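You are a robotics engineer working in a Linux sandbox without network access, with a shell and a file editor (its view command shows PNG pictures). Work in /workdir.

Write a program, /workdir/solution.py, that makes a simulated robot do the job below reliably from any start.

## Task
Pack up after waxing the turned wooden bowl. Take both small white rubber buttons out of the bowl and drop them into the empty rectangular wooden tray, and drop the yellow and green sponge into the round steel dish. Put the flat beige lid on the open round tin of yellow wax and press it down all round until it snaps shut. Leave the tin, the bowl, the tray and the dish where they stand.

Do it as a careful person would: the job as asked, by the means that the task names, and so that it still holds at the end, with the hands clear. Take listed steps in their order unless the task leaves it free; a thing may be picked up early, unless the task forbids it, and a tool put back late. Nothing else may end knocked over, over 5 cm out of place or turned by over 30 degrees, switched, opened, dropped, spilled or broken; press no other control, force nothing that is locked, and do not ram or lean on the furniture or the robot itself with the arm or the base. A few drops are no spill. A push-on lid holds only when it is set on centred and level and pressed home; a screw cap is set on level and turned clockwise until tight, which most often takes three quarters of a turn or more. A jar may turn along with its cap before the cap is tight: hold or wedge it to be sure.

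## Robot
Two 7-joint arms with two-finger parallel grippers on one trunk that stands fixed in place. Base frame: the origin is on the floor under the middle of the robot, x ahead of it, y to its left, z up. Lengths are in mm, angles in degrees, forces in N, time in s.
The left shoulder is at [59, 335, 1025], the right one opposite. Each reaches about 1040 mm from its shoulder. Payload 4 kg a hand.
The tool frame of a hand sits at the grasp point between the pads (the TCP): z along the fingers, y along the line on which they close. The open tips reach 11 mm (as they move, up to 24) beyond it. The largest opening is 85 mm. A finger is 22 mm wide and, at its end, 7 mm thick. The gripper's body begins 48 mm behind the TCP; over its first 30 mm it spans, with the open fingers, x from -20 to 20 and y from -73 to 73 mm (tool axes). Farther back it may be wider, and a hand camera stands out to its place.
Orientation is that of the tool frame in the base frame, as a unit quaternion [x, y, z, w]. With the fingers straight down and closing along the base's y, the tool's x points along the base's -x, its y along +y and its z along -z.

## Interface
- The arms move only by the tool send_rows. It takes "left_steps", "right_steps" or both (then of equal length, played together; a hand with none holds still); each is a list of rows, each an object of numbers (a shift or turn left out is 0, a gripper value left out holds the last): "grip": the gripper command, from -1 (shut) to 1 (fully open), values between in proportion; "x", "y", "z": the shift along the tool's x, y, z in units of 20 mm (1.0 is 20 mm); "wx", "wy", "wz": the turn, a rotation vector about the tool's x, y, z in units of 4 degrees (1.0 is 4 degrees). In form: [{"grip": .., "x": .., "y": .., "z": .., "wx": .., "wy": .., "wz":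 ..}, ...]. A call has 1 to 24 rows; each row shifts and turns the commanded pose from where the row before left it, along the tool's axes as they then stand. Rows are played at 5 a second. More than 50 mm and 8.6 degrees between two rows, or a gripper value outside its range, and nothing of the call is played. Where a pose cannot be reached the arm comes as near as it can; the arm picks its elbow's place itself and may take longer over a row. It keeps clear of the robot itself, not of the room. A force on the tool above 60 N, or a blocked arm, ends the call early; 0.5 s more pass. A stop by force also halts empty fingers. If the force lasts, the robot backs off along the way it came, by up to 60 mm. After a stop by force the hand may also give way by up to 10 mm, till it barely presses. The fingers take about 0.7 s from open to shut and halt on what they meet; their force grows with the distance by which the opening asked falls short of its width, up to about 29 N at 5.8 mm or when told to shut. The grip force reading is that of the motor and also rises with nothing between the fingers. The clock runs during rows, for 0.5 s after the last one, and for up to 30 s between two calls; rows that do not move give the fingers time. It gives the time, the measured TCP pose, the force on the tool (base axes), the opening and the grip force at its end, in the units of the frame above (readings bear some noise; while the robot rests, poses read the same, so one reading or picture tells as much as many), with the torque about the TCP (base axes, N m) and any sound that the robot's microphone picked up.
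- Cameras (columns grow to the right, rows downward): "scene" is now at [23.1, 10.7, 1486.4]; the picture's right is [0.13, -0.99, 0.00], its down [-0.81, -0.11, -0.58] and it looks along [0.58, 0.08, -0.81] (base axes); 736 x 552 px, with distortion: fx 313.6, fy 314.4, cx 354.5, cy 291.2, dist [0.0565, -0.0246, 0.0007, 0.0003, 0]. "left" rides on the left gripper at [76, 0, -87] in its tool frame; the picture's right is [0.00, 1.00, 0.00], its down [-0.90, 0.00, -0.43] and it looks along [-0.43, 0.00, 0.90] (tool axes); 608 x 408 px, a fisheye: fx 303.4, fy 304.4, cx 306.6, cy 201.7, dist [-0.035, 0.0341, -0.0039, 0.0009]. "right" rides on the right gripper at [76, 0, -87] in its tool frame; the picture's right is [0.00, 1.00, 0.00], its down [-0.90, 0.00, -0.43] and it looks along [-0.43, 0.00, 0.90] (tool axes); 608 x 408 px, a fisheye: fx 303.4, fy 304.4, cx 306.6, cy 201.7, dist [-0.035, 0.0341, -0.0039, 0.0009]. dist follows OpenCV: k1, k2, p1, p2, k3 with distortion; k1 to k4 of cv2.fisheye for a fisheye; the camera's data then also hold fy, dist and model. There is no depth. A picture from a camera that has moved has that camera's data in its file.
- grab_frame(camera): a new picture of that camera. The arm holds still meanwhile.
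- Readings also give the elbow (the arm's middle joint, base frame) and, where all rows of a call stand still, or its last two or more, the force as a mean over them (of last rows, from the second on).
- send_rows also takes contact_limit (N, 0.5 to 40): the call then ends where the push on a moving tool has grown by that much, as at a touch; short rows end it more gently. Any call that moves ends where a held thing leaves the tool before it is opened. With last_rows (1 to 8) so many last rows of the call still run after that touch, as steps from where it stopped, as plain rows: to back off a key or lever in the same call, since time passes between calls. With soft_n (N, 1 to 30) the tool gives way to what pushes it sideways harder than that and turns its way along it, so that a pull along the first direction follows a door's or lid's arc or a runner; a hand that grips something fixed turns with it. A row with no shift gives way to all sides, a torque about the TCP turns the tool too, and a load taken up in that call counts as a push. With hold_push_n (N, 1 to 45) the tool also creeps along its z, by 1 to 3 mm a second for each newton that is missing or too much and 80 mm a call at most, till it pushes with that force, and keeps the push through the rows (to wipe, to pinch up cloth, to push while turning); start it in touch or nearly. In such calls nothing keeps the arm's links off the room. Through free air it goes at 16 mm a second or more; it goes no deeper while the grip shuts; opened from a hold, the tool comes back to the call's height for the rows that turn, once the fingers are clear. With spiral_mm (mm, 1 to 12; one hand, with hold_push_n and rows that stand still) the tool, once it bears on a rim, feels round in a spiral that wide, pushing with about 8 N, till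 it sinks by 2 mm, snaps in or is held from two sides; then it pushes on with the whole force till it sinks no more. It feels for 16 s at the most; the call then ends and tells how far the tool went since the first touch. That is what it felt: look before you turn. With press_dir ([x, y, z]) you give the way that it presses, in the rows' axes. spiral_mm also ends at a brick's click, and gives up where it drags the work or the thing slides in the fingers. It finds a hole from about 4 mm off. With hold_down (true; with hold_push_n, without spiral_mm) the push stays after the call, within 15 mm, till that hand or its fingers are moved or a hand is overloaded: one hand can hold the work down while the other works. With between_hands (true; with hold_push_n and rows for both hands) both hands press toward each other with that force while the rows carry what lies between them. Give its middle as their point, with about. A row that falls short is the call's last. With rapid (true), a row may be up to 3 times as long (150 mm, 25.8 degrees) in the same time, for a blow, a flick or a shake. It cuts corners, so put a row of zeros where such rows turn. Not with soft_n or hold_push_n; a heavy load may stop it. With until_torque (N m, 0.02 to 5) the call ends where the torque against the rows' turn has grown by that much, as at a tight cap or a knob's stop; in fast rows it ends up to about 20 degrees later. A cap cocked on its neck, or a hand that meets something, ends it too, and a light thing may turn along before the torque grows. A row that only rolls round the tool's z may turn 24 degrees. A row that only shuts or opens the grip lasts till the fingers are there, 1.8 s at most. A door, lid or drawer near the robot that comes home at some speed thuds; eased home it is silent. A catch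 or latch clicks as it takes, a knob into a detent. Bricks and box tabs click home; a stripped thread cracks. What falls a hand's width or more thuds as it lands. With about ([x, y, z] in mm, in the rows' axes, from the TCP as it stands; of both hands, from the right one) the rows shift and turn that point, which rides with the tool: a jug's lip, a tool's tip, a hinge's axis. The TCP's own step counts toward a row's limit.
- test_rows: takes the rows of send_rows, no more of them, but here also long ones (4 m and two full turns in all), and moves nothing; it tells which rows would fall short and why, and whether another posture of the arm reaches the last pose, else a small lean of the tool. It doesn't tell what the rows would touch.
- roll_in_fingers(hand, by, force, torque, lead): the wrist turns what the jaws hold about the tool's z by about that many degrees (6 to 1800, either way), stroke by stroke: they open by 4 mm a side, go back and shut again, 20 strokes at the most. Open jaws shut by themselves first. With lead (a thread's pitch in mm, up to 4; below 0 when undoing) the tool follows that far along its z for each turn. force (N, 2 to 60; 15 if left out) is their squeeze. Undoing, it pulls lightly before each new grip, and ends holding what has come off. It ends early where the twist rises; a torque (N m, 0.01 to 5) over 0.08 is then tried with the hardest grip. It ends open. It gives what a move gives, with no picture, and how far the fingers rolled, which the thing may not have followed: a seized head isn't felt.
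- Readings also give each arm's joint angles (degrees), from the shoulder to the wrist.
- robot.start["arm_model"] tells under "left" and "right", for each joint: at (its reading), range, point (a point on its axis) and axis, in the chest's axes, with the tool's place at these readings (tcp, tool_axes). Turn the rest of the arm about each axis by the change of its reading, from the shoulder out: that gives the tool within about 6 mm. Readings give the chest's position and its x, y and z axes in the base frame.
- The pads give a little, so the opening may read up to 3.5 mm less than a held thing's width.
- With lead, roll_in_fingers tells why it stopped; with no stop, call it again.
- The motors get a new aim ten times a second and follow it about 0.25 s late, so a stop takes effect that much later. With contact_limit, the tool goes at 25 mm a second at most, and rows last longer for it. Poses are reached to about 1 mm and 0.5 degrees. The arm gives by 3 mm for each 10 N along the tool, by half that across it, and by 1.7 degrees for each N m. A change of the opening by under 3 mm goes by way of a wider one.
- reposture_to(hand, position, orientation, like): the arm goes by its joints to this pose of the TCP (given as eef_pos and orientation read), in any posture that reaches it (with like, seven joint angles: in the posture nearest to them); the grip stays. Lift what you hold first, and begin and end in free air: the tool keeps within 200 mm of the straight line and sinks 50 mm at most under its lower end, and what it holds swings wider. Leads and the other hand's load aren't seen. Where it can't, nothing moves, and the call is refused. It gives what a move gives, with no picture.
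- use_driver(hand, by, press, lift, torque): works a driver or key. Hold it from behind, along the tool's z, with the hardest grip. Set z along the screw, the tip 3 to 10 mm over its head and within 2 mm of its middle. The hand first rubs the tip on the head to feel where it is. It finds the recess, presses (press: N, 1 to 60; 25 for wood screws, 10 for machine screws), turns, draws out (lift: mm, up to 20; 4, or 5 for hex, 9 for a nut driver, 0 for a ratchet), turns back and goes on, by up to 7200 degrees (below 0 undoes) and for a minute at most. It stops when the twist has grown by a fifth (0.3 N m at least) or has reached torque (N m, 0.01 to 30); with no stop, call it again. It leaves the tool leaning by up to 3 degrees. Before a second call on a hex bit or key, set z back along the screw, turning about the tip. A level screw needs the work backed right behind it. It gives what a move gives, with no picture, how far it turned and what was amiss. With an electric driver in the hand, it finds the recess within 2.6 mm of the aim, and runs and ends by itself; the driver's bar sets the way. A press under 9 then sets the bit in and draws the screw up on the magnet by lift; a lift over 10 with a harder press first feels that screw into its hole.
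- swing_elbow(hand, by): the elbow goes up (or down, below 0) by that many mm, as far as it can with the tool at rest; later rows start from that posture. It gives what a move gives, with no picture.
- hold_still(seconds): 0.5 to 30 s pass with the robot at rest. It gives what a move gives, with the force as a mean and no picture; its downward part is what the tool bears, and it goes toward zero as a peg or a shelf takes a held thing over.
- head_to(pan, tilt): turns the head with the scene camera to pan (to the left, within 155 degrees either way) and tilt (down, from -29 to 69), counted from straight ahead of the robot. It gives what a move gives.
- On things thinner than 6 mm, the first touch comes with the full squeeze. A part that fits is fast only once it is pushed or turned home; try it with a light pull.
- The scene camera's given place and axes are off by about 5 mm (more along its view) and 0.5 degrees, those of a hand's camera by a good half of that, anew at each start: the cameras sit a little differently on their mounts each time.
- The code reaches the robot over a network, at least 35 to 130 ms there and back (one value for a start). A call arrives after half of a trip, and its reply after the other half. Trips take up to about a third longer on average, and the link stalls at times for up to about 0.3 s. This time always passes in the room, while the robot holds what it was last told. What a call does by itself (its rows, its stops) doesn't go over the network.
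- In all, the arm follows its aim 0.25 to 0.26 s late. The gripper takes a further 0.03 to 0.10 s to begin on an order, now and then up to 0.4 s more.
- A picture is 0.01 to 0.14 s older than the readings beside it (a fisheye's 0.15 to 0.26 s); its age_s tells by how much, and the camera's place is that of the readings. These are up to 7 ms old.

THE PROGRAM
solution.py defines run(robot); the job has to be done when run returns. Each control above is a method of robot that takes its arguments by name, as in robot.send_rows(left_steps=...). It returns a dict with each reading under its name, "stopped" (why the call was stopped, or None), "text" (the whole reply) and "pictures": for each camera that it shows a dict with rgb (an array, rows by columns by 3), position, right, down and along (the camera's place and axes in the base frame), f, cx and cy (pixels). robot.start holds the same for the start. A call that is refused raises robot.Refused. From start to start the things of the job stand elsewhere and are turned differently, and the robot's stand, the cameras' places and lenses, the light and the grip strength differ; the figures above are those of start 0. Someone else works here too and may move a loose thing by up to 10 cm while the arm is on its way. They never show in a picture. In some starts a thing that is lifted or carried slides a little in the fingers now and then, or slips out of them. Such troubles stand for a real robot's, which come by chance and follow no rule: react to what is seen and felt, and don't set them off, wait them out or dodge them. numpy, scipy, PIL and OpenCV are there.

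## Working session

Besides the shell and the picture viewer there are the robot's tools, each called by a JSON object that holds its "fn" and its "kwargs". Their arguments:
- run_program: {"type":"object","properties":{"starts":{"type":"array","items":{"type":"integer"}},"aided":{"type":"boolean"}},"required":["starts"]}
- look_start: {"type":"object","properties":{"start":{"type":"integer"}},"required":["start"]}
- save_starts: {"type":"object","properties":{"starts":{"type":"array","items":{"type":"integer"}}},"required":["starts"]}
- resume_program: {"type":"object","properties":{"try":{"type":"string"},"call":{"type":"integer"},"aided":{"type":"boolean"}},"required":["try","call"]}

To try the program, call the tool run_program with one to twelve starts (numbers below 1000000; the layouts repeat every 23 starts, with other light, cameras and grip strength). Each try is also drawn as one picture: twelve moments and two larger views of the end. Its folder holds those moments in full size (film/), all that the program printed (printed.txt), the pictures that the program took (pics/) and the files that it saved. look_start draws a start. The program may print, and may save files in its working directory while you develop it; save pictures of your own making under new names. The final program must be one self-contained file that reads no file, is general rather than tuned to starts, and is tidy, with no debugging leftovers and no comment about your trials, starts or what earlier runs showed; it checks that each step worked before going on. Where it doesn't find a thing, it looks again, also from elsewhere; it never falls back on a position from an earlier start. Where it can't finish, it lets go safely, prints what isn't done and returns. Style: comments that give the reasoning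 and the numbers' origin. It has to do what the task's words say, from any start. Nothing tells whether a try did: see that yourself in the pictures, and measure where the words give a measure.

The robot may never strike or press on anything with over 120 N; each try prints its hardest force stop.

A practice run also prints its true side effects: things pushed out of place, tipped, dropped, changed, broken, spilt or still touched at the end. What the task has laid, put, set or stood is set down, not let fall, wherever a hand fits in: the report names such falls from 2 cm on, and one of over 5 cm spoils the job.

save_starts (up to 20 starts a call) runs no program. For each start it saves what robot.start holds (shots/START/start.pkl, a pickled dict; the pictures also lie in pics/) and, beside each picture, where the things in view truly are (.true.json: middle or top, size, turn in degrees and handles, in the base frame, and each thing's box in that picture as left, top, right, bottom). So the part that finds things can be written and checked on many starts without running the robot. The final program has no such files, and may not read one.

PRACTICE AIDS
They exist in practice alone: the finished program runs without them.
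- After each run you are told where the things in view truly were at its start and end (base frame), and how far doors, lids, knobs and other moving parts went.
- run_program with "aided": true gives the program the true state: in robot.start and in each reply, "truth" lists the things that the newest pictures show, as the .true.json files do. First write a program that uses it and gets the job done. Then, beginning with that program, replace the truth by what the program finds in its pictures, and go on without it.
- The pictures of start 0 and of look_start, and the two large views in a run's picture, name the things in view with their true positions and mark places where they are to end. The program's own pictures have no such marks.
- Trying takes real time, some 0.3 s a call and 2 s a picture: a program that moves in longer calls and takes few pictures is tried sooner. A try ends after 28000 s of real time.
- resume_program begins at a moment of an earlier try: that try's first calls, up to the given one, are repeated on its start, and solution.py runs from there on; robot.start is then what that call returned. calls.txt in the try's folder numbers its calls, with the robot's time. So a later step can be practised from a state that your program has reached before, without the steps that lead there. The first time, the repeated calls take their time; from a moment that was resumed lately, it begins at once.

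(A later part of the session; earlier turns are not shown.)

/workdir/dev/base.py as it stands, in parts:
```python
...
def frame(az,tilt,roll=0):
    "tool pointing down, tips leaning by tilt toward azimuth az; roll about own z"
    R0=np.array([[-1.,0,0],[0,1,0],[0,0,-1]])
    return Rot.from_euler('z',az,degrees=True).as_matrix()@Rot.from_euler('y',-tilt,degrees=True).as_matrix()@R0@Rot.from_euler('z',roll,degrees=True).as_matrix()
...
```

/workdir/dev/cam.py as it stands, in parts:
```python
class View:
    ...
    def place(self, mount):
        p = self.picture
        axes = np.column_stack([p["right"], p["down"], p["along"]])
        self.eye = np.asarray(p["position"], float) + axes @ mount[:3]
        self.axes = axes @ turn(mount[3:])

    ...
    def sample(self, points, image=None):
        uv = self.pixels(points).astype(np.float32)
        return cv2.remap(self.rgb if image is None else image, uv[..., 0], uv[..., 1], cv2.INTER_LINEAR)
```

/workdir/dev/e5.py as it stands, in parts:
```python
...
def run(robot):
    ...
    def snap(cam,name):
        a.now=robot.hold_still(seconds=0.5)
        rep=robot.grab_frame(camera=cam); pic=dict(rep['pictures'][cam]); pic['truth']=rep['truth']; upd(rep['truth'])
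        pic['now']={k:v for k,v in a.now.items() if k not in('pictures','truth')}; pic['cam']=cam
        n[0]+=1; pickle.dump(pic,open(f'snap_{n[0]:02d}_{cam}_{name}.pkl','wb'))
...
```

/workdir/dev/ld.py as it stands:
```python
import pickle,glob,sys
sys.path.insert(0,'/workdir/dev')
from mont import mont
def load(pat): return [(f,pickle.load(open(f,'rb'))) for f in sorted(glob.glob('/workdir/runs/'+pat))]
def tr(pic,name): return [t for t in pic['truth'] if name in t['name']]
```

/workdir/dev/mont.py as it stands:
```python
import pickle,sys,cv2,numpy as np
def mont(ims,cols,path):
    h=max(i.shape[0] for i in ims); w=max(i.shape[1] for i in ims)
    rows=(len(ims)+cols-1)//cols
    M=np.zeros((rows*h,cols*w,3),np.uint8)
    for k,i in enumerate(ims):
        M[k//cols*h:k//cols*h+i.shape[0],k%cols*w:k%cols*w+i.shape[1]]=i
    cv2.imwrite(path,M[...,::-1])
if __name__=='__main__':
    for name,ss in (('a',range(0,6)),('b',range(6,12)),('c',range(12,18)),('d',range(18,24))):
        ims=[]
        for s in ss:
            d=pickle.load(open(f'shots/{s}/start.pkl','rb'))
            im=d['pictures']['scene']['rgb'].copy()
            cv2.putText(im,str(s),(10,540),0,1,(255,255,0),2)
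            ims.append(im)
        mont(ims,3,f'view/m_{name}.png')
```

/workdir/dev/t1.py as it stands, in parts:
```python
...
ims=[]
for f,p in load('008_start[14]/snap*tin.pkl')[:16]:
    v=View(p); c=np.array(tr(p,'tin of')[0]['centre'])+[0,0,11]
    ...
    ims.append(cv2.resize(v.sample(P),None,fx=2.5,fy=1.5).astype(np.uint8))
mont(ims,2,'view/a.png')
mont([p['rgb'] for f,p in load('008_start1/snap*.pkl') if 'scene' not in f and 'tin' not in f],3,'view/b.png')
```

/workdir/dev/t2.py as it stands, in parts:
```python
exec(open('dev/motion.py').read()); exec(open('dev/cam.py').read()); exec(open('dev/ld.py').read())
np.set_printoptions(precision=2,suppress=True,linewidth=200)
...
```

{"fn": "run_program", "kwargs": {"starts": [1,3,8], "aided": true}}

```text
start 1: the program ran to its end; ended at 85 s after 57 calls; force stops 0; side effects: none; picture: runs/009_start1/film.png
truly, at the start (base frame, mm): tin of beeswax polish middle [663.0, -154.0, 927.0], turned -178.0 degrees; rubber gripping button middle [778.0, 130.0, 874.0], turned -90.0 degrees; button tray middle [601.0, 391.0, 863.0], turned -70.0 degrees; rubber gripping button middle [822.0, 130.0, 874.0], turned -90.0 degrees; waxing sponge middle [800.0, 82.0, 870.0]; steel parts dish middle [880.0, -170.0, 873.0], turned -90.0 degrees
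truly, at the end (base frame, mm): tin of beeswax polish middle [693.0, -152.0, 927.0], turned -178.0 degrees; rubber gripping button middle [778.0, 130.0, 874.0], turned -90.0 degrees; button tray middle [601.0, 391.0, 863.0], turned -70.0 degrees; rubber gripping button middle [822.0, 130.0, 874.0], turned -90.0 degrees; waxing sponge middle [800.0, 82.0, 870.0]; steel parts dish middle [880.0, -170.0, 873.0], turned -90.0 degrees; wax tin lid middle [630.0, -340.0, 855.0], turned -90.0 degrees; cherry bowl blank middle [680.0, -150.0, 882.0], turned -90.0 degrees; drilled plywood strip middle [835.0, -400.0, 858.0], turned -94.0 degrees; drilled plywood strip middle [650.0, -600.0, 858.0], turned -90.0 degrees; finishing drawer middle [729.0, -490.0, 719.0], slid to 0.0 (shut 0.0, open 330.0); press ram middle [999.0, -410.0, 1054.0], slid to 0.0 (shut 0.0, open 29.0); slotted anvil plate middle [985.0, -411.0, 898.0], turned to 0.0 degrees (shut 0.0, open 270.0)
truly, parts that move: fixings drawer slides from 0 (shut) to 330 (open) mm: 0 at the start, 0 to 0 on the way, 0 at the end; tool drawer slides from 0 (shut) to 330 (open) mm: 0 at the start, 0 to 0 on the way, 0 at the end; third plywood jaw slides from 0 (shut) to 18 (open) mm: 0 at the start, 0 to 0 on the way, 0 at the end; fourth plywood jaw slides from 0 (shut) to 18 (open) mm: -0 at the start, -0 to -0 on the way, -0 at the end; second plywood jaw slides from 0 (shut) to 18 (open) mm: 0 at the start, 0 to 0 on the way, 0 at the end; press ram slides from 0 (shut) to 29 (open) mm: 0 at the start, 0 to 0 on the way, 0 at the end; slotted anvil plate turns from 0 (shut) to 270 (open) degrees: 0 at the start, 0 to 0 on the way, 0 at the end; finishing drawer slides from 0 (shut) to 330 (open) mm: 0 at the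 start, 0 to 0 on the way, 0 at the end
MOVED tin of beeswax polish [ 663. -154.  927.] [693.0, -152.0, 927.0] 32.6
BAD right [ 600.6 -339.7 1032.8] [ 598.4 -337.7 1028.7] 0.31433526438201737 None [14.8, 24.5, 24.5, 81.3, -12.5, 64.6, 10.1]

start 3: the program ran to its end; ended at 81 s after 57 calls; force stops 0; side effects: none; picture: runs/009_start3/film.png
truly, at the start (base frame, mm): tin of beeswax polish middle [609.0, -129.0, 927.0], turned -88.0 degrees; rubber gripping button middle [728.0, 130.0, 874.0], turned -90.0 degrees; button tray middle [627.0, 396.0, 863.0], turned 160.0 degrees; rubber gripping button middle [772.0, 130.0, 874.0], turned -90.0 degrees; waxing sponge middle [750.0, 82.0, 870.0]; steel parts dish middle [830.0, -170.0, 873.0], turned -90.0 degrees; cherry bowl blank middle [630.0, -150.0, 882.0], turned -90.0 degrees; wax tin lid middle [580.0, -340.0, 855.0], turned -90.0 degrees; turned cherry bowl middle [750.0, 100.0, 882.0], turned -90.0 degrees
truly, at the end (base frame, mm): tin of beeswax polish middle [609.0, -129.0, 927.0], turned -88.0 degrees; rubber gripping button middle [728.0, 130.0, 874.0], turned -90.0 degrees; button tray middle [627.0, 396.0, 863.0], turned 160.0 degrees; rubber gripping button middle [772.0, 130.0, 874.0], turned -90.0 degrees; waxing sponge middle [750.0, 82.0, 870.0]; steel parts dish middle [830.0, -170.0, 873.0], turned -90.0 degrees; wax tin lid middle [580.0, -340.0, 855.0], turned -90.0 degrees; cherry bowl blank middle [630.0, -150.0, 882.0], turned -90.0 degrees; drilled plywood strip middle [785.0, -400.0, 858.0], turned -94.0 degrees; drilled plywood strip middle [600.0, -600.0, 858.0], turned -90.0 degrees; finishing drawer middle [679.0, -490.0, 719.0], slid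 to 0.0 (shut 0.0, open 330.0); press ram middle [949.0, -410.0, 1054.0], slid to 0.0 (shut 0.0, open 29.0); slotted anvil plate middle [935.0, -411.0, 898.0], turned to 0.0 degrees (shut 0.0, open 270.0)
truly, parts that move: fixings drawer slides from 0 (shut) to 330 (open) mm: 0 at the start, 0 to 0 on the way, 0 at the end; drill stop button slides from 0 (shut) to 3 (open) mm: -0 at the start, -0 to -0 on the way, -0 at the end; tool drawer slides from 0 (shut) to 330 (open) mm: 0 at the start, 0 to 0 on the way, 0 at the end; third plywood jaw slides from 0 (shut) to 18 (open) mm: 0 at the start, 0 to 0 on the way, 0 at the end; fourth plywood jaw slides from 0 (shut) to 18 (open) mm: -0 at the start, -0 to -0 on the way, -0 at the end; second plywood jaw slides from 0 (shut) to 18 (open) mm: 0 at the start, 0 to 0 on the way, 0 at the end; first plywood jaw slides from 0 (shut) to 18 (open) mm: 0 at the start, 0 to 0 on the way, 0 at the end; press ram slides from 0 (shut) to 29 (open) mm: 0 at the start, 0 to 0 on the way, 0 at the end

start 8: the program ran to its end; ended at 81 s after 57 calls; force stops 0; side effects: none; picture: runs/009_start8/film.png
truly, at the start (base frame, mm): tin of beeswax polish middle [654.0, -157.0, 927.0], turned 162.0 degrees; rubber gripping button middle [728.0, 130.0, 874.0], turned -90.0 degrees; button tray middle [559.0, 380.0, 863.0], turned 70.0 degrees; rubber gripping button middle [772.0, 130.0, 874.0], turned -90.0 degrees; waxing sponge middle [750.0, 82.0, 870.0]; steel parts dish middle [812.0, -211.0, 873.0], turned -95.0 degrees; drilled plywood strip middle [600.0, -600.0, 858.0], turned -90.0 degrees
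truly, at the end (base frame, mm): tin of beeswax polish middle [654.0, -157.0, 927.0], turned 162.0 degrees; rubber gripping button middle [728.0, 130.0, 874.0], turned -90.0 degrees; button tray middle [559.0, 380.0, 863.0], turned 70.0 degrees; rubber gripping button middle [772.0, 130.0, 874.0], turned -90.0 degrees; waxing sponge middle [750.0, 82.0, 870.0]; steel parts dish middle [812.0, -211.0, 873.0], turned -95.0 degrees; wax tin lid middle [580.0, -340.0, 855.0], turned -90.0 degrees; cherry bowl blank middle [630.0, -150.0, 882.0], turned -90.0 degrees; drilled plywood strip middle [785.0, -400.0, 858.0], turned -94.0 degrees; drilled plywood strip middle [600.0, -600.0, 858.0], turned -90.0 degrees; finishing drawer middle [679.0, -490.0, 719.0], slid to 0.0 (shut 0.0, open 330.0); press ram middle [949.0, -410.0, 1054.0], slid to 0.0 (shut 0.0, open 29.0); slotted anvil plate middle [935.0, -411.0, 898.0], turned to 0.0 degrees (shut 0.0, open 270.0)
truly, parts that move: fixings drawer slides from 0 (shut) to 330 (open) mm: 0 at the start, 0 to 0 on the way, 0 at the end; tool drawer slides from 0 (shut) to 330 (open) mm: 0 at the start, 0 to 0 on the way, 0 at the end; fourth plywood jaw slides from 0 (shut) to 18 (open) mm: -0 at the start, -0 to -0 on the way, -0 at the end; third plywood jaw slides from 0 (shut) to 18 (open) mm: 0 at the start, 0 to 0 on the way, 0 at the end; press ram slides from 0 (shut) to 29 (open) mm: 0 at the start, 0 to 0 on the way, 0 at the end; second plywood jaw slides from 0 (shut) to 18 (open) mm: 0 at the start, 0 to 0 on the way, 0 at the end; first plywood jaw slides from 0 (shut) to 18 (open) mm: 0 at the start, 0 to 0 on the way, 0 at the end; slotted anvil plate turns from 0 (shut) to 270 (open) degrees: 0 at the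 start, 0 to 0 on the way, 0 at the end
BAD right [704.5  71.3 991.1] [706.8  72.4 995.5] 0.223836142007669 None [27.3, 54.2, -16.1, 34.9, 14.3, 71.0, -4.5]
```

```bash
cd /workdir; sed -i 's|(0,1,3,4)|(1,3,8)|; s|008_start|009_start|; s|reshape(4,-1)|reshape(5,-1)|' dev/t2.py; python3 dev/t2.py;  sed -i 's|(x\[8\]-938)\*10|(x[8]-938)*0.1|' dev/t2.py; python3 dev/t2.py
```

```text
1 left [ 3.73 -3.17 40.5   0.76 -1.06  0.45] [ 0.74 -0.21 -0.73] 35.44 rms 2.39 per view [0.75 1.38 1.26 2.37 0.65] [ 0.33 -0.15  0.01 -1.34  1.16]
1 right [ 1.17  0.23  3.28 -0.39  0.14 -0.01] [-0.46 -0.99  0.38] 43.61 rms 0.21 per view [0.07 0.28 0.12 0.46 0.13] [-0.01 -0.05  0.02  0.02  0.02]
3 left [ 0.53 -1.42  2.07 -0.19  0.37  0.09] [-0.87 -0.46  0.26] 43.97 rms 0.19 per view [0.14 0.31 0.11 0.32 0.12] [ 0.04  0.02  0.   -0.05 -0.01]
3 right [-2.34  0.68 -1.54 -0.2   0.06 -0.02] [0.73 0.73 0.37] 43.49 rms 0.21 per view [0.12 0.35 0.1  0.42 0.04] [ 0.06 -0.06 -0.03  0.01  0.01]
8 left [ 1.13  1.56  0.99 -0.01 -0.18 -0.1 ] [ 0.21 -1.44  0.28] 43.62 rms 0.21 per view [0.14 0.15 0.18 0.4  0.06] [ 0.01 -0.02 -0.01  0.04 -0.02]
8 right [-1.19 -3.89  2.78  0.16  0.23 -0.01] [-0.99  0.54  0.3 ] 43.58 rms 0.27 per view [0.2  0.06 0.23 0.38 0.21] [-0.09 -0.06  0.06  0.1  -0.  ]
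1 left [ 3.8  -2.74 41.9   1.06 -1.1   0.52] [ 1.32 -0.66 -2.53] 35.6 rms 2.35 per view [0.8  1.24 1.07 2.22 0.65] [ 0.29 -0.18 -0.04 -1.18  1.1 ]
1 right [ 1.1   0.96  1.9  -0.26  0.17 -0.05] [-0.41 -0.99  1.09] 43.79 rms 0.13 per view [0.09 0.09 0.09 0.15 0.03] [-0.04 -0.03  0.02  0.06 -0.01]
3 left [ 0.53 -1.48  0.94 -0.27  0.37  0.06] [-0.99 -0.36  0.78] 44.09 rms 0.15 per view [0.06 0.18 0.09 0.06 0.14] [ 0.06  0.04  0.02 -0.1  -0.02]
3 right [-2.42  1.   -2.21 -0.16  0.08 -0.02] [0.64 0.68 1.04] 43.49 rms 0.13 per view [0.06 0.17 0.06 0.05 0.06] [ 0.07 -0.06 -0.03  0.    0.02]
8 left [ 1.12  1.37  0.47 -0.11 -0.18 -0.11] [ 0.   -1.27  0.95] 43.57 rms 0.15 per view [0.07 0.05 0.07 0.18 0.06] [ 0.02 -0.01  0.01 -0.01 -0.  ]
8 right [-1.27 -3.53  2.03  0.22  0.25 -0.02] [-1.05  0.51  0.86] 43.62 rms 0.23 per view [0.11 0.17 0.14 0.11 0.16] [-0.09 -0.05  0.07  0.07 -0.01]
```

```bash
cd /workdir; cat > dev/t3.py <<'E'
exec(open('dev/motion.py').read()); exec(open('dev/cam.py').read()); exec(open('dev/ld.py').read())
import json
np.set_printoptions(precision=2,suppress=True,linewidth=200)
pics=[p for f,p in load('00[89]_start*/snap*.pkl')]
for s in range(40):
    d=pickle.load(open(f'shots/{s}/start.pkl','rb')); p=d['pictures']['scene']; p['truth']=json.load(open(f'shots/{s}/pics/000_scene.true.json'))['things']; p['cam']='scene'; pics.append(p)
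S={}
rng=np.random.default_rng(0)
for p in pics:
    v=View(p)
    X,Y=np.meshgrid(np.arange(540,950,5.),np.arange(-550,550,5.)); P=np.stack([X,Y,0*X+850],-1)
    s=v.sample(P).reshape(-1,3); s=s[s.min(1)>45]
    c=np.log(s[:,:2]/s[:,1:]); 
    H,e0,e1=np.histogram2d(c[:,0],c[:,1],bins=np.arange(-.4,.4,.02)); i,j=np.unravel_index(ndimage.gaussian_filter(H,1).argmax(),H.shape)
    near=np.hypot(c[:,0]-e0[i]-.01,c[:,1]-e0[j]-.01)<.05; ref=np.median(s[near],0)
    S.setdefault('bench',[]).append(np.r_[np.log(ref[:2]/ref[1:]),np.log(ref[1]/128)])
    for name,z,r0,r1 in (('tin of',938,0,35),('wax tin lid',860,30,42),('tray',858,0,35),('turned',895,70,85),('sponge',883,0,14),('dish',853,0,40),('dish',890,60,68),('plywood strip',865,0,15),('blank',915,70,75),('gripping',891,0,5)):
        for t in tr(p,name):
            a=rng.uniform(0,6.28,(1,100)); r=rng.uniform(r0,r1,(1,100)); Q=np.stack([t['centre'][0]+r*np.cos(a),t['centre'][1]+r*np.sin(a),0*a+z],-1)
            s=np.median(v.sample(Q)[0],0)
            if s.min()<15: continue
            s=s/ref; S.setdefault(name+str(z)+p['cam'][0].replace('l','h').replace('r','h'),[]).append(np.r_[np.log(s[:2]/s[1:]),np.log(s[1])])
for k in sorted(S):
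    a=np.array(S[k]); print(f'{k:20s}',len(a),'rg',np.percentile(a[:,0],[2,15,50,85,98]),'gb',np.percentile(a[:,1],[2,15,50,85,98]),'L',np.percentile(a[:,2],[2,15,50,85,98]))
ims=[]
for f,p in load('00[89]_start*/snap*scene_all.pkl')[1:7]:
    v=View(p); X,Y=np.meshgrid(np.arange(1100,380,-2.),np.arange(800,-700,-2.),indexing='ij')
    ims.append(v.sample(np.stack([X,Y,0*X+876],-1)).astype(np.uint8))
mont(ims,2,'view/a.png')
E
python3 dev/t3.py
```

```text
bench                158 rg [-0.02  0.02  0.05  0.07  0.1 ] gb [-0.05 -0.01  0.    0.02  0.06] L [-0.13 -0.01  0.11  0.19  0.27]
blank915h            87 rg [0.04 0.31 0.34 0.36 0.37] gb [0.13 0.37 0.4  0.42 0.45] L [-1.39 -0.34 -0.24 -0.18 -0.13]
blank915s            24 rg [0.09 0.27 0.33 0.35 0.36] gb [0.18 0.32 0.37 0.4  0.41] L [-0.55 -0.35 -0.25 -0.21 -0.15]
dish853h             84 rg [-0.05 -0.05 -0.02  0.01  0.03] gb [-0.02 -0.01  0.02  0.13  0.19] L [-0.34 -0.01  0.2   0.47  0.56]
dish853s             47 rg [-0.03 -0.01  0.01  0.03  0.05] gb [0.04 0.07 0.12 0.17 0.2 ] L [-1.53 -0.08 -0.02  0.13  0.17]
dish890h             69 rg [-0.01  0.    0.02  0.03  0.04] gb [0.06 0.07 0.1  0.13 0.15] L [-0.58 -0.5  -0.41 -0.3  -0.14]
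dish890s             47 rg [-0.02 -0.    0.01  0.02  0.03] gb [0.02 0.05 0.08 0.1  0.12] L [-0.91 -0.46 -0.36 -0.2  -0.02]
gripping891h         155 rg [-0.08 -0.07 -0.02  0.07  0.18] gb [-0.04 -0.02  0.04  0.14  0.21] L [-1.67 -0.27 -0.04  0.43  0.55]
gripping891s         91 rg [-0.01  0.01  0.06  0.25  0.32] gb [0.05 0.1  0.14 0.27 0.34] L [-1.66 -0.72 -0.2   0.2   0.34]
plywood strip865h    69 rg [-0.01  0.02  0.04  0.07  0.08] gb [0.16 0.17 0.18 0.19 0.25] L [-1.36  0.32  0.38  0.45  0.48]
plywood strip865s    25 rg [0.02 0.05 0.06 0.06 0.07] gb [0.06 0.17 0.18 0.19 0.19] L [-1.81  0.36  0.4   0.44  0.48]
sponge883h           79 rg [-0.53 -0.51 -0.51 -0.5  -0.04] gb [0.04 0.37 0.38 0.39 0.4 ] L [-0.7  -0.45 -0.39 -0.36 -0.32]
sponge883s           47 rg [-0.53 -0.52 -0.5  -0.42  0.02] gb [0.07 0.36 0.38 0.39 0.4 ] L [-1.44 -0.42 -0.39 -0.36 -0.33]
tin of938h           82 rg [0.05 0.11 0.17 0.19 0.2 ] gb [0.25 0.57 0.72 0.79 0.87] L [-0.98  0.24  0.27  0.33  0.36]
tin of938s           47 rg [0.1  0.15 0.18 0.19 0.19] gb [0.59 0.63 0.66 0.69 0.71] L [0.3  0.32 0.34 0.36 0.42]
tray858h             47 rg [0.01 0.02 0.09 0.12 0.12] gb [0.03 0.11 0.28 0.32 0.33] L [-1.62 -1.1  -0.15  0.22  0.27]
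tray858s             47 rg [0.02 0.11 0.11 0.12 0.13] gb [0.09 0.31 0.33 0.34 0.35] L [-0.75  0.16  0.2   0.23  0.28]
turned895h           74 rg [0.28 0.33 0.35 0.37 0.39] gb [0.39 0.4  0.42 0.45 0.48] L [-0.59 -0.41 -0.32 -0.25 -0.23]
turned895s           16 rg [0.3  0.32 0.35 0.37 0.38] gb [0.35 0.38 0.42 0.43 0.44] L [-0.59 -0.54 -0.46 -0.34 -0.3 ]
wax tin lid860h      59 rg [0.01 0.05 0.08 0.09 0.09] gb [0.1  0.31 0.34 0.36 0.36] L [-1.18  0.22  0.31  0.34  0.37]
wax tin lid860s      23 rg [0.02 0.05 0.07 0.07 0.07] gb [0.22 0.26 0.27 0.29 0.3 ] L [0.29 0.33 0.37 0.41 0.46]
```

View /workdir/view/a.png

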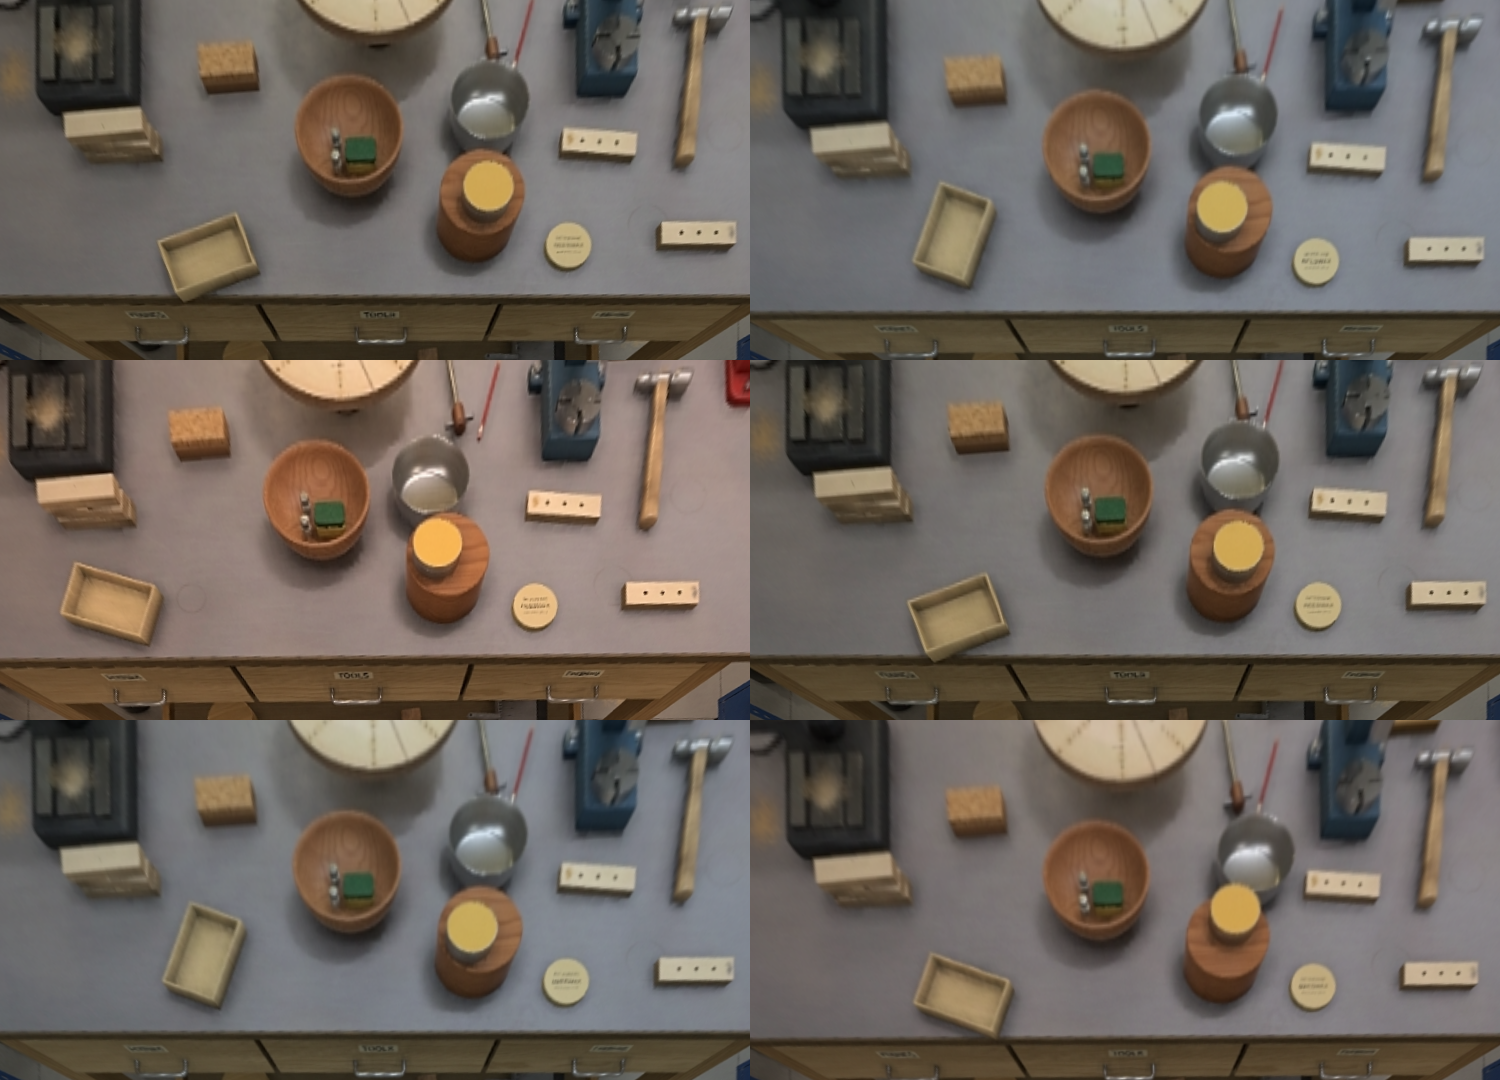

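```bash
cd /workdir; mkdir -p src; cat > src/a_head.py <<'E'
"""Pack up after waxing the bowl: buttons to the tray, sponge to the dish, lid on the tin.

The head camera finds the things roughly; the hand cameras measure each one again just before it
is used, as things may be moved meanwhile. The lid is wider than a gripper opens, so it is carried
between both hands. Lengths are in mm, angles in degrees, forces in N, all in the base frame.
"""
from dataclasses import dataclass

import cv2
import numpy as np
from scipy import ndimage
from scipy.optimize import least_squares
from scipy.spatial.transform import Rotation

# ---- The robot (from its description and its arm model) ----
HANDS = ("left", "right")
SHOULDER = {"left": np.array([59.0, 335.0, 1025.0]), "right": np.array([59.0, -335.0, 1025.0])}
WRIST_TO_TCP = 310.0
WRIST_REACH = 716.0      # upper arm 421 + forearm 314, less what keeps the elbow bent by 25 degrees
CAMERA_AT = np.array([76.0, 0.0, -87.0])
CAMERA_PITCH = 25.5      # a hand camera looks this far inward of the tool's z
FINGER_HALF_WIDTH, FINGER_END = 11.0, 7.0
FULL_OPENING = 85.0

# ---- The bench and the things on it (measured sizes; heights are above the floor) ----
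BENCH_Z = 850.0
WORK_AREA = (400.0, 1020.0, -620.0, 760.0)   # x and y limits of what the two arms can reach
BOWL_RADIUS, BOWL_RIM_Z, BOWL_FLOOR_Z = 101.0, BENCH_Z + 63, BENCH_Z + 7
DISH_RADIUS, DISH_RIM_Z, DISH_FLOOR_Z = 75.0, BENCH_Z + 45, BENCH_Z + 3
TRAY_SIZE, TRAY_RIM_Z, TRAY_FLOOR_Z = (170.0, 110.0), BENCH_Z + 26, BENCH_Z + 6
BLANK_RADIUS, BLANK_TOP_Z = 80.0, BENCH_Z + 65   # the wooden block under the tin
WAX_RADIUS, TIN_TOP_Z = 43.6, BLANK_TOP_Z + 23
LID_RADIUS, LID_HEIGHT = 47.0, 10.0
LID_SINK = 6.0           # how far the lid's skirt slips over the tin's neck by its own weight
BUTTON_RADIUS, BUTTON_HEIGHT = 9.5, 34.0
SPONGE_SIZE = (54.0, 40.0, 26.0)

UP = np.array([0.0, 0.0, 1.0])


class Trouble(Exception):
    """A step cannot be completed."""


# ================================ Geometry ================================

def heading(degrees):
    """The level unit vector with this bearing."""
    angle = np.radians(degrees)
    return np.stack([np.cos(angle), np.sin(angle), np.zeros_like(angle)], -1)


def bearing(vector):
    return float(np.degrees(np.arctan2(vector[1], vector[0])))


def wrap(degrees, period=360.0):
    return (degrees + period / 2) % period - period / 2


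def turn(rotation_vector):
    return Rotation.from_rotvec(rotation_vector, degrees=True).as_matrix()


def at_height(point, z):
    return np.array([point[0], point[1], z])


def apart(a, b):
    """Distance as seen from above."""
    return float(np.hypot(a[0] - b[0], a[1] - b[1]))


def attitude(spin, lean=(0.0, 0.0, 0.0)):
    """Tool axes: fingers down, camera toward the bearing `spin`, then the tips swung out along
    the level vector `lean`, whose length is the angle."""
    upright = np.column_stack([heading(spin), heading(spin - 90), -UP])
    return turn(np.cross(lean, UP)) @ upright


def spin_and_lean(axes):
    lean = np.degrees(np.arccos(np.clip(-axes[2, 2], -1, 1))) * heading(bearing(axes[:, 2]))
    return bearing(turn(np.cross(UP, lean)) @ axes[:, 0]), lean


def tip_reach(opening):
    """How far the fingertips stand beyond the TCP; measured by touching the bench."""
    return float(np.interp(opening, [0, 20, 30, 50, 70, 85], [23.8, 23.9, 23.4, 20.8, 16.2, 10.8]))


def reach_to_spare(hand, position, axes):
    return WRIST_REACH - np.linalg.norm(position - WRIST_TO_TCP * axes[:, 2] - SHOULDER[hand])

E
cat > src/b_vision.py <<'E'

# ================================ Seeing ================================

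@dataclass
class Spot:
    """Where a thing was seen: the middle of its top, and the bearing of its long side."""
    at: np.ndarray
    yaw: float = 0.0
    lying: bool = False


class View:
    """One picture with its camera model. `mount` corrects the camera's stated place: a shift
    and a turn, both in the camera's own axes."""

    def __init__(self, picture, mount=np.zeros(6), grey=None):
        self.picture = picture
        self.rgb = np.asarray(picture["rgb"], np.float32)
        self.correct(mount)
        self.grey = self.bench_colour(grey)

    def correct(self, mount):
        stated = np.column_stack([self.picture[k] for k in ("right", "down", "along")])
        self.eye = np.asarray(self.picture["position"], float) + stated @ mount[:3]
        self.axes = stated @ turn(mount[3:])

    def pixels(self, points):
        p, k = self.picture, self.picture["dist"]
        x, y, z = np.moveaxis((np.asarray(points, float) - self.eye) @ self.axes, -1, 0)
        if p["model"] == "fisheye":
            r = np.hypot(x, y) + 1e-9
            angle = np.minimum(np.arctan2(r, z), 1.4)
            scale = angle * np.polyval([k[3], k[2], k[1], k[0], 1], angle ** 2) / r
            u, v = x * scale, y * scale
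        else:
            x, y = x / np.maximum(z, 1.0), y / np.maximum(z, 1.0)
            r2 = np.minimum(x * x + y * y, 2.5)     # the polynomial folds back outside the picture
            scale = np.polyval([k[4], k[1], k[0], 1], r2)
            u = x * scale + 2 * k[2] * x * y + k[3] * (r2 + 2 * x * x)
            v = y * scale + k[2] * (r2 + 2 * y * y) + 2 * k[3] * x * y
        return np.stack([p["cx"] + p["f"] * u, p["cy"] + p["fy"] * v], -1)

    def on_level(self, pixels, z):
        """The points at height z that these pixels show."""
        p = self.picture
        matrix = np.array([[p["f"], 0, p["cx"]], [0, p["fy"], p["cy"]], [0, 0, 1.0]])
        undo = cv2.fisheye.undistortPoints if p["model"] == "fisheye" else cv2.undistortPoints
        flat = undo(np.asarray(pixels, float).reshape(-1, 1, 2), matrix, np.asarray(p["dist"], float))
        rays = np.column_stack([flat[:, 0], np.ones(len(flat))]) @ self.axes.T
        return self.eye + rays * ((z - self.eye[2]) / rays[:, 2])[:, None]

    def sample(self, points):
        """The colours seen toward a 2D array of points; black outside the picture."""
        uv = self.pixels(points).astype(np.float32)
        return cv2.remap(self.rgb, uv[..., 0], uv[..., 1], cv2.INTER_LINEAR)

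    def bench_colour(self, earlier):
        """The grey bench top is the white balance: it is the commonest nearly neutral colour.
        Where little of it shows, the same camera's earlier value serves."""
        colours = self.sample(level_grid(WORK_AREA, BENCH_Z, 5.0)).reshape(-1, 3)
        colours = colours[(colours.min(1) > 55) & (colours.max(1) < 235)]
        tints = np.log(colours[:, :2] / colours[:, 1:])
        bins = np.arange(-0.2, 0.21, 0.02)
        counts = ndimage.gaussian_filter(np.histogram2d(*tints.T, bins=bins)[0], 1.0)
        commonest = bins[list(np.unravel_index(counts.argmax(), counts.shape))] + 0.01
        bench = colours[np.linalg.norm(tints - commonest, axis=1) < 0.05]
        if len(bench) >= 1000:
            return np.median(bench, axis=0)
        return np.full(3, 140.0) if earlier is None else earlier


def level_grid(area, z, step):
    x, y = np.meshgrid(np.arange(area[0], area[1], step), np.arange(area[2], area[3], step), indexing="ij")
    return np.stack([x, y, np.full_like(x, z)], -1)


class Tints:
    """Materials at some points of a view, told apart by log colour ratios against the bench.
    Measured (red/green, green/blue): cherry wood 0.35, 0.42; wax 0.17, 0.7; lid and tray 0.09,
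    0.32; scouring side of the sponge -0.5, 0.38; steel and white rubber about 0, 0.1. The black
    fingers have a log brightness under -1."""

    def __init__(self, view, points):
        self.points = points
        r, g, b = np.moveaxis(np.log((view.sample(points) + 1) / view.grey), -1, 0)
        self.red, self.yellow, self.light = red, yellow, light = r - g, g - b, g
        self.lit = light > -1.0
        self.wood = self.lit & (red > 0.22) & (yellow > 0.22) & (yellow < red + 0.3)
        self.wax = (light > -0.1) & (red > -0.02) & (red < 0.28) & (yellow > 0.47)
        self.beige = (light > -0.7) & (red > -0.02) & (red < 0.19) & (yellow > 0.19) & (yellow < 0.5)
        self.green = (light > -1.4) & (red < -0.25) & (yellow > 0.15)
        self.foam = self.lit & (red > -0.05) & (red < 0.32) & (yellow > red + 0.45)
        self.neutral = self.lit & (red > -0.15) & (red < 0.15) & (yellow > -0.15) & (yellow < 0.24)
        self.bench = (light > -0.7) & (abs(red) < 0.07) & (abs(yellow) < 0.09)


def top_view(view, z, near=None, span=240.0, step=2.0):
    """The picture laid flat at height z: round `near`, or over the whole work area."""
    area = WORK_AREA if near is None else (near[0] - span, near[0] + span, near[1] - span, near[1] + span)
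    return Tints(view, level_grid(area, z, step))


def offsets(radius, step=2.0):
    line = np.arange(-np.ceil(radius / step), np.ceil(radius / step) + 1) * step
    return np.meshgrid(line, line, indexing="ij")


def share(values, shape):
    """At every cell, the mean of `values` under `shape` laid there."""
    kernel = shape.astype(np.float32) / shape.sum()
    return cv2.filter2D(values.astype(np.float32), -1, kernel, borderType=cv2.BORDER_CONSTANT)


def best_cell(flat, scores, enough, yaw=0.0):
    cell = np.unravel_index(scores.argmax(), scores.shape)
    return Spot(flat.points[cell].copy(), yaw) if scores[cell] >= enough else None


def round_patch(material, inner, radius):
    """Scores a ring of the material, from `inner` to `radius`, with none of it just outside."""
    r = np.hypot(*offsets(radius + 14))
    return share(material, (r >= inner) & (r <= radius)) - share(material, (r > radius) & (r <= radius + 14))


def find_bowl(view, near=None):
    flat = top_view(view, BOWL_RIM_Z, near)
    return best_cell(flat, round_patch(flat.wood, 0.8 * BOWL_RADIUS, BOWL_RADIUS), 0.55)


def find_tin(view, near=None):
    flat = top_view(view, TIN_TOP_Z, near)
    return best_cell(flat, round_patch(flat.wax, 0, WAX_RADIUS), 0.5)


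def find_lid(view, near=None, z=BENCH_Z + LID_HEIGHT):
    flat = top_view(view, z, near)
    return best_cell(flat, round_patch(flat.beige, 0.6 * LID_RADIUS, LID_RADIUS), 0.68)


def find_tray(view, near=None):
    flat = top_view(view, TRAY_RIM_Z, near)
    x, y = offsets(np.hypot(*TRAY_SIZE) / 2 + 16)
    best = None
    for yaw in np.arange(0.0, 180.0, 4.0):
        c, s, _ = heading(yaw)
        outside = np.maximum(abs(c * x + s * y) - TRAY_SIZE[0] / 2, abs(c * y - s * x) - TRAY_SIZE[1] / 2)
        scores = (share(flat.beige, (outside <= 0) & (outside > -24))
                  - share(flat.beige, (outside > 0) & (outside <= 12)))
        if best is None or scores.max() > best[0].max():
            best = scores, yaw
    return best_cell(flat, best[0], 0.58, best[1])


def find_dish(view, near=None):
    """Steel has the bench's colour, so the dish is known by its outline: edges that run along a
    circle of its size, with a colourless wall inside them that is darker than the bench."""
    flat = top_view(view, DISH_RIM_Z, near)
    gx, gy = (ndimage.gaussian_filter(flat.light, 0.8, order=order) for order in ((1, 0), (0, 1)))
    strength = gx ** 2 + gy ** 2 + 0.015 ** 2       # weaker slopes than this are grain
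    x, y = offsets(DISH_RADIUS + 2)
    r = np.hypot(x, y) + 1e-6
    rim = (abs(r - DISH_RADIUS) <= 2.0).astype(np.float32)
    rim /= rim.sum()
    outline = sum(cv2.filter2D((g / strength).astype(np.float32), -1, (rim * n / r ** 2).astype(np.float32))
                  for g, n in ((gx * gx - gy * gy, x * x - y * y), (2 * gx * gy, 2 * x * y)))
    wall = share(flat.neutral & (flat.light < -0.12), (r > DISH_RADIUS - 16) & (r < DISH_RADIUS - 3))
    return best_cell(flat, outline * (wall > 0.4), 0.3)


FINDERS = {"bowl": find_bowl, "tin": find_tin, "lid": find_lid, "tray": find_tray, "dish": find_dish}


def rim_pixels(view, centre, radius, material, slack=7.0):
    """Pixels on the outline of a level disc of wax or beige paint. Along spokes, the outline is
    where the material's colour falls off fastest; spokes that meet a finger are left out."""
    radii = np.arange(radius - slack - 3, radius + slack + 3, 0.2)
    spokes = centre + heading(np.arange(0.0, 360.0, 2.0))[:, None] * radii[None, :, None]
    colour, tints = view.sample(spokes) / view.grey, Tints(view, spokes)
    fall = -ndimage.gaussian_filter1d(colour[..., 1] - colour[..., 2], 2.5, axis=1, order=1)
    index, edge = np.arange(len(spokes)), 15 + fall[:, 15:-15].argmax(1)
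    inside, outside = edge - 12, edge + 12
    own = getattr(tints, material)
    good = own[index, inside] & ~own[index, outside] & (tints.light[index, outside] > -1.3)
    return view.pixels(spokes[index, edge][good])


def fit_disc(view, guess, radius, material, free_height=False):
    """The middle of a disc to a fraction of a pixel, or None if under 40 % of its outline shows.
    With free_height, the disc's apparent size gives its height too."""
    centre = np.array(guess, float)
    for slack in (7.0, 3.0):
        pixels = rim_pixels(view, centre, radius, material, slack)
        if len(pixels) < 72:
            return None

        def misfit(x):
            points = view.on_level(pixels, x[2] if free_height else centre[2])
            return np.linalg.norm(points[:, :2] - x[:2], axis=1) - (radius if free_height else x[2])

        start = centre if free_height else np.array([*centre[:2], radius])
        fit = least_squares(misfit, start, loss="cauchy", f_scale=0.3, x_scale=1.0)
        centre = fit.x if free_height else at_height(fit.x, centre[2])
    return centre if np.median(abs(fit.fun)) < 0.6 else None


def fit_mount(views, centres):
    """A hand camera's true mounting from several views of the wax disc: only the right one makes
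    all outlines meet in one circle. Its stated error (3 mm, 0.3 degrees) is a weak prior.
    Gives the mounting and how far the outlines still disagree."""
    outlines = [rim_pixels(view, centre, WAX_RADIUS, "wax", 3.0) for view, centre in zip(views, centres)]

    def misfit(x):
        errors = []
        for view, pixels in zip(views, outlines):
            view.correct(x[:6])
            errors.append(np.linalg.norm(view.on_level(pixels, x[8])[:, :2] - x[6:8], axis=1) - x[9])
        return np.concatenate(errors + [x[:3] / 6, x[3:6] / 0.6])

    fit = least_squares(misfit, np.r_[np.zeros(6), np.mean(centres, axis=0), WAX_RADIUS],
                        loss="soft_l1", f_scale=0.5)
    return fit.x[:6], fit.x[6:9], float(np.sqrt(np.mean(fit.fun[:-6] ** 2)))


def patches(flat, mask, least, most):
    """The connected parts of a mask with an area between two bounds, each as its points."""
    cell = (flat.points[1, 0, 0] - flat.points[0, 0, 0]) ** 2
    labels, count = ndimage.label(mask)
    areas = np.bincount(labels.ravel(), minlength=count + 1) * cell
    return [flat.points[labels == k] for k in range(1, count + 1) if least <= areas[k] <= most]


def oblong(points):
    """Middle, length, width and bearing of the smallest rectangle round some level points."""
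    middle, (a, b), angle = cv2.minAreaRect(points[:, :2].astype(np.float32))
    return at_height(middle, points[0, 2]), max(a, b), min(a, b), angle if a >= b else angle + 90

E
cat > dev/t4.py <<'E'
exec(open('src/a_head.py').read()); exec(open('src/b_vision.py').read()); exec(open('dev/ld.py').read())
import time
np.set_printoptions(precision=2,suppress=True,linewidth=200)
N={'bowl':'turned','tin':'tin of','lid':'wax tin lid','tray':'button tray','dish':'dish'}
bc=best_cell; last={}
def best_cell(flat,scores,enough,yaw=0.):
    c=np.unravel_index(scores.argmax(),scores.shape); far=np.linalg.norm(flat.points-flat.points[c],axis=-1)>60
    last['s']=(scores.max(),scores[far].max()); return bc(flat,scores,enough,yaw)
T={}
for f,p in load(sys.argv[1]):
    for k,n in N.items():
        for t in tr(p,n): T[f.split('/')[-2],k]=t
S={}
for f,p in load(sys.argv[1]):
    v=View(p); run=f.split('/')[-2]
    for k in N:
        if 'scene' in f or f.endswith(k+'.pkl'):
            t=(tr(p,N[k]) or [T.get((run,k))])[0]
            if t is None: continue
            t0=time.time(); s=FINDERS[k](v,None if 'scene' in f else np.array(t['centre'])+[20,-10,0])
            e=apart(s.at,t['centre']) if s else 999
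            S.setdefault((k,'scene' in f),[]).append((e,*last['s'],time.time()-t0,abs(wrap(s.yaw-t['yaw'],180)) if s and k=='tray' else 0))
            if e>15: print(f,k,e,last)
for k in sorted(S):
    a=np.array(S[k]); print(k,len(a),'err max',a[:,0].max().round(1),'score min/med',a[:,1].min().round(2),np.median(a[:,1]).round(2),'second max',a[:,2].max().round(2),'t',a[:,3].max().round(2),'yaw',a[:,4].max())
E
python3 dev/t4.py '00[89]_start*/snap*.pkl'
```

```text
/workdir/runs/008_start0/snap_01_scene_all.pkl bowl 26.076809620810597 {'s': (np.float32(0.8401282), np.float32(0.3697582))}
/workdir/runs/008_start0/snap_01_scene_all.pkl tin 19.209372712298546 {'s': (np.float32(0.8365969), np.float32(0.0114787305))}
/workdir/runs/008_start0/snap_01_scene_all.pkl lid 23.323807579381203 {'s': (np.float32(0.89107144), np.float32(0.43517497))}
/workdir/runs/008_start0/snap_01_scene_all.pkl tray 26.92582403567252 {'s': (np.float32(0.7389002), np.float32(0.41140404))}
/workdir/runs/008_start0/snap_01_scene_all.pkl dish 24.20743687382041 {'s': (np.float32(0.6363195), np.float32(0.5255369))}
/workdir/runs/008_start0/snap_12_right_tin.pkl tin 999 {'s': (np.float32(0.15665092), np.float32(6.46855e-17))}
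/workdir/runs/008_start1/snap_12_right_tin.pkl tin 999 {'s': (np.float32(0.243079), np.float32(0.004631281))}
/workdir/runs/008_start3/snap_01_scene_all.pkl tin 15.033296378372908 {'s': (np.float32(0.945335), np.float32(2.1930332e-16))}
/workdir/runs/008_start3/snap_12_right_tin.pkl tin 999 {'s': (np.float32(0.21607023), np.float32(5.828874e-17))}
/workdir/runs/008_start4/snap_01_scene_all.pkl bowl 21.540659228538015 {'s': (np.float32(0.6928955), np.float32(0.45440304))}
/workdir/runs/008_start4/snap_01_scene_all.pkl lid 18.867962264113206 {'s': (np.float32(0.91244006), np.float32(0.43279603))}
/workdir/runs/008_start4/snap_01_scene_all.pkl tray 19.1049731745428 {'s': (np.float32(0.6615681), np.float32(0.4222185))}
/workdir/runs/008_start4/snap_01_scene_all.pkl dish 16.278820596099706 {'s': (np.float32(0.7293131), np.float32(0.50467753))}
/workdir/runs/008_start4/snap_12_right_tin.pkl tin 999 {'s': (np.float32(0.20054018), np.float32(5.62513e-17))}
/workdir/runs/009_start1/snap_13_right_tin.pkl tin 999 {'s': (np.float32(0.403106), np.float32(0.023916632))}
/workdir/runs/009_start3/snap_01_scene_all.pkl tin 17.029386365926403 {'s': (np.float32(0.9440961), np.float32(2.4123366e-16))}
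/workdir/runs/009_start3/snap_06_left_tin.pkl tin 999 {'s': (np.float32(0.009453072), np.float32(0.009453072))}
/workdir/runs/009_start8/snap_06_left_tin.pkl tin 999 {'s': (np.float32(0.09520594), np.float32(0.062254027))}
('bowl', False) 28 err max 4.5 score min/med 0.68 0.84 second max 0.3 t 0.03 yaw 0.0
('bowl', True) 7 err max 26.1 score min/med 0.66 0.68 second max 0.49 t 0.19 yaw 0.0
('dish', False) 7 err max 6.0 score min/med 0.86 0.89 second max 0.45 t 0.03 yaw 0.0
('dish', True) 7 err max 24.2 score min/med 0.64 0.8 second max 0.53 t 0.15 yaw 0.0
('lid', False) 7 err max 6.0 score min/med 0.88 0.94 second max 0.26 t 0.02 yaw 0.0
('lid', True) 7 err max 23.3 score min/med 0.89 0.91 second max 0.48 t 0.13 yaw 0.0
('tin', False) 62 err max 999.0 score min/med 0.01 0.95 second max 0.06 t 0.02 yaw 0.0
('tin', True) 7 err max 19.2 score min/med 0.84 0.93 second max 0.01 t 0.12 yaw 0.0
('tray', False) 7 err max 4.5 score min/med 0.82 0.87 second max 0.42 t 0.67 yaw 2.0
('tray', True) 7 err max 26.9 score min/med 0.59 0.63 second max 0.45 t 2.82 yaw 2.0
```

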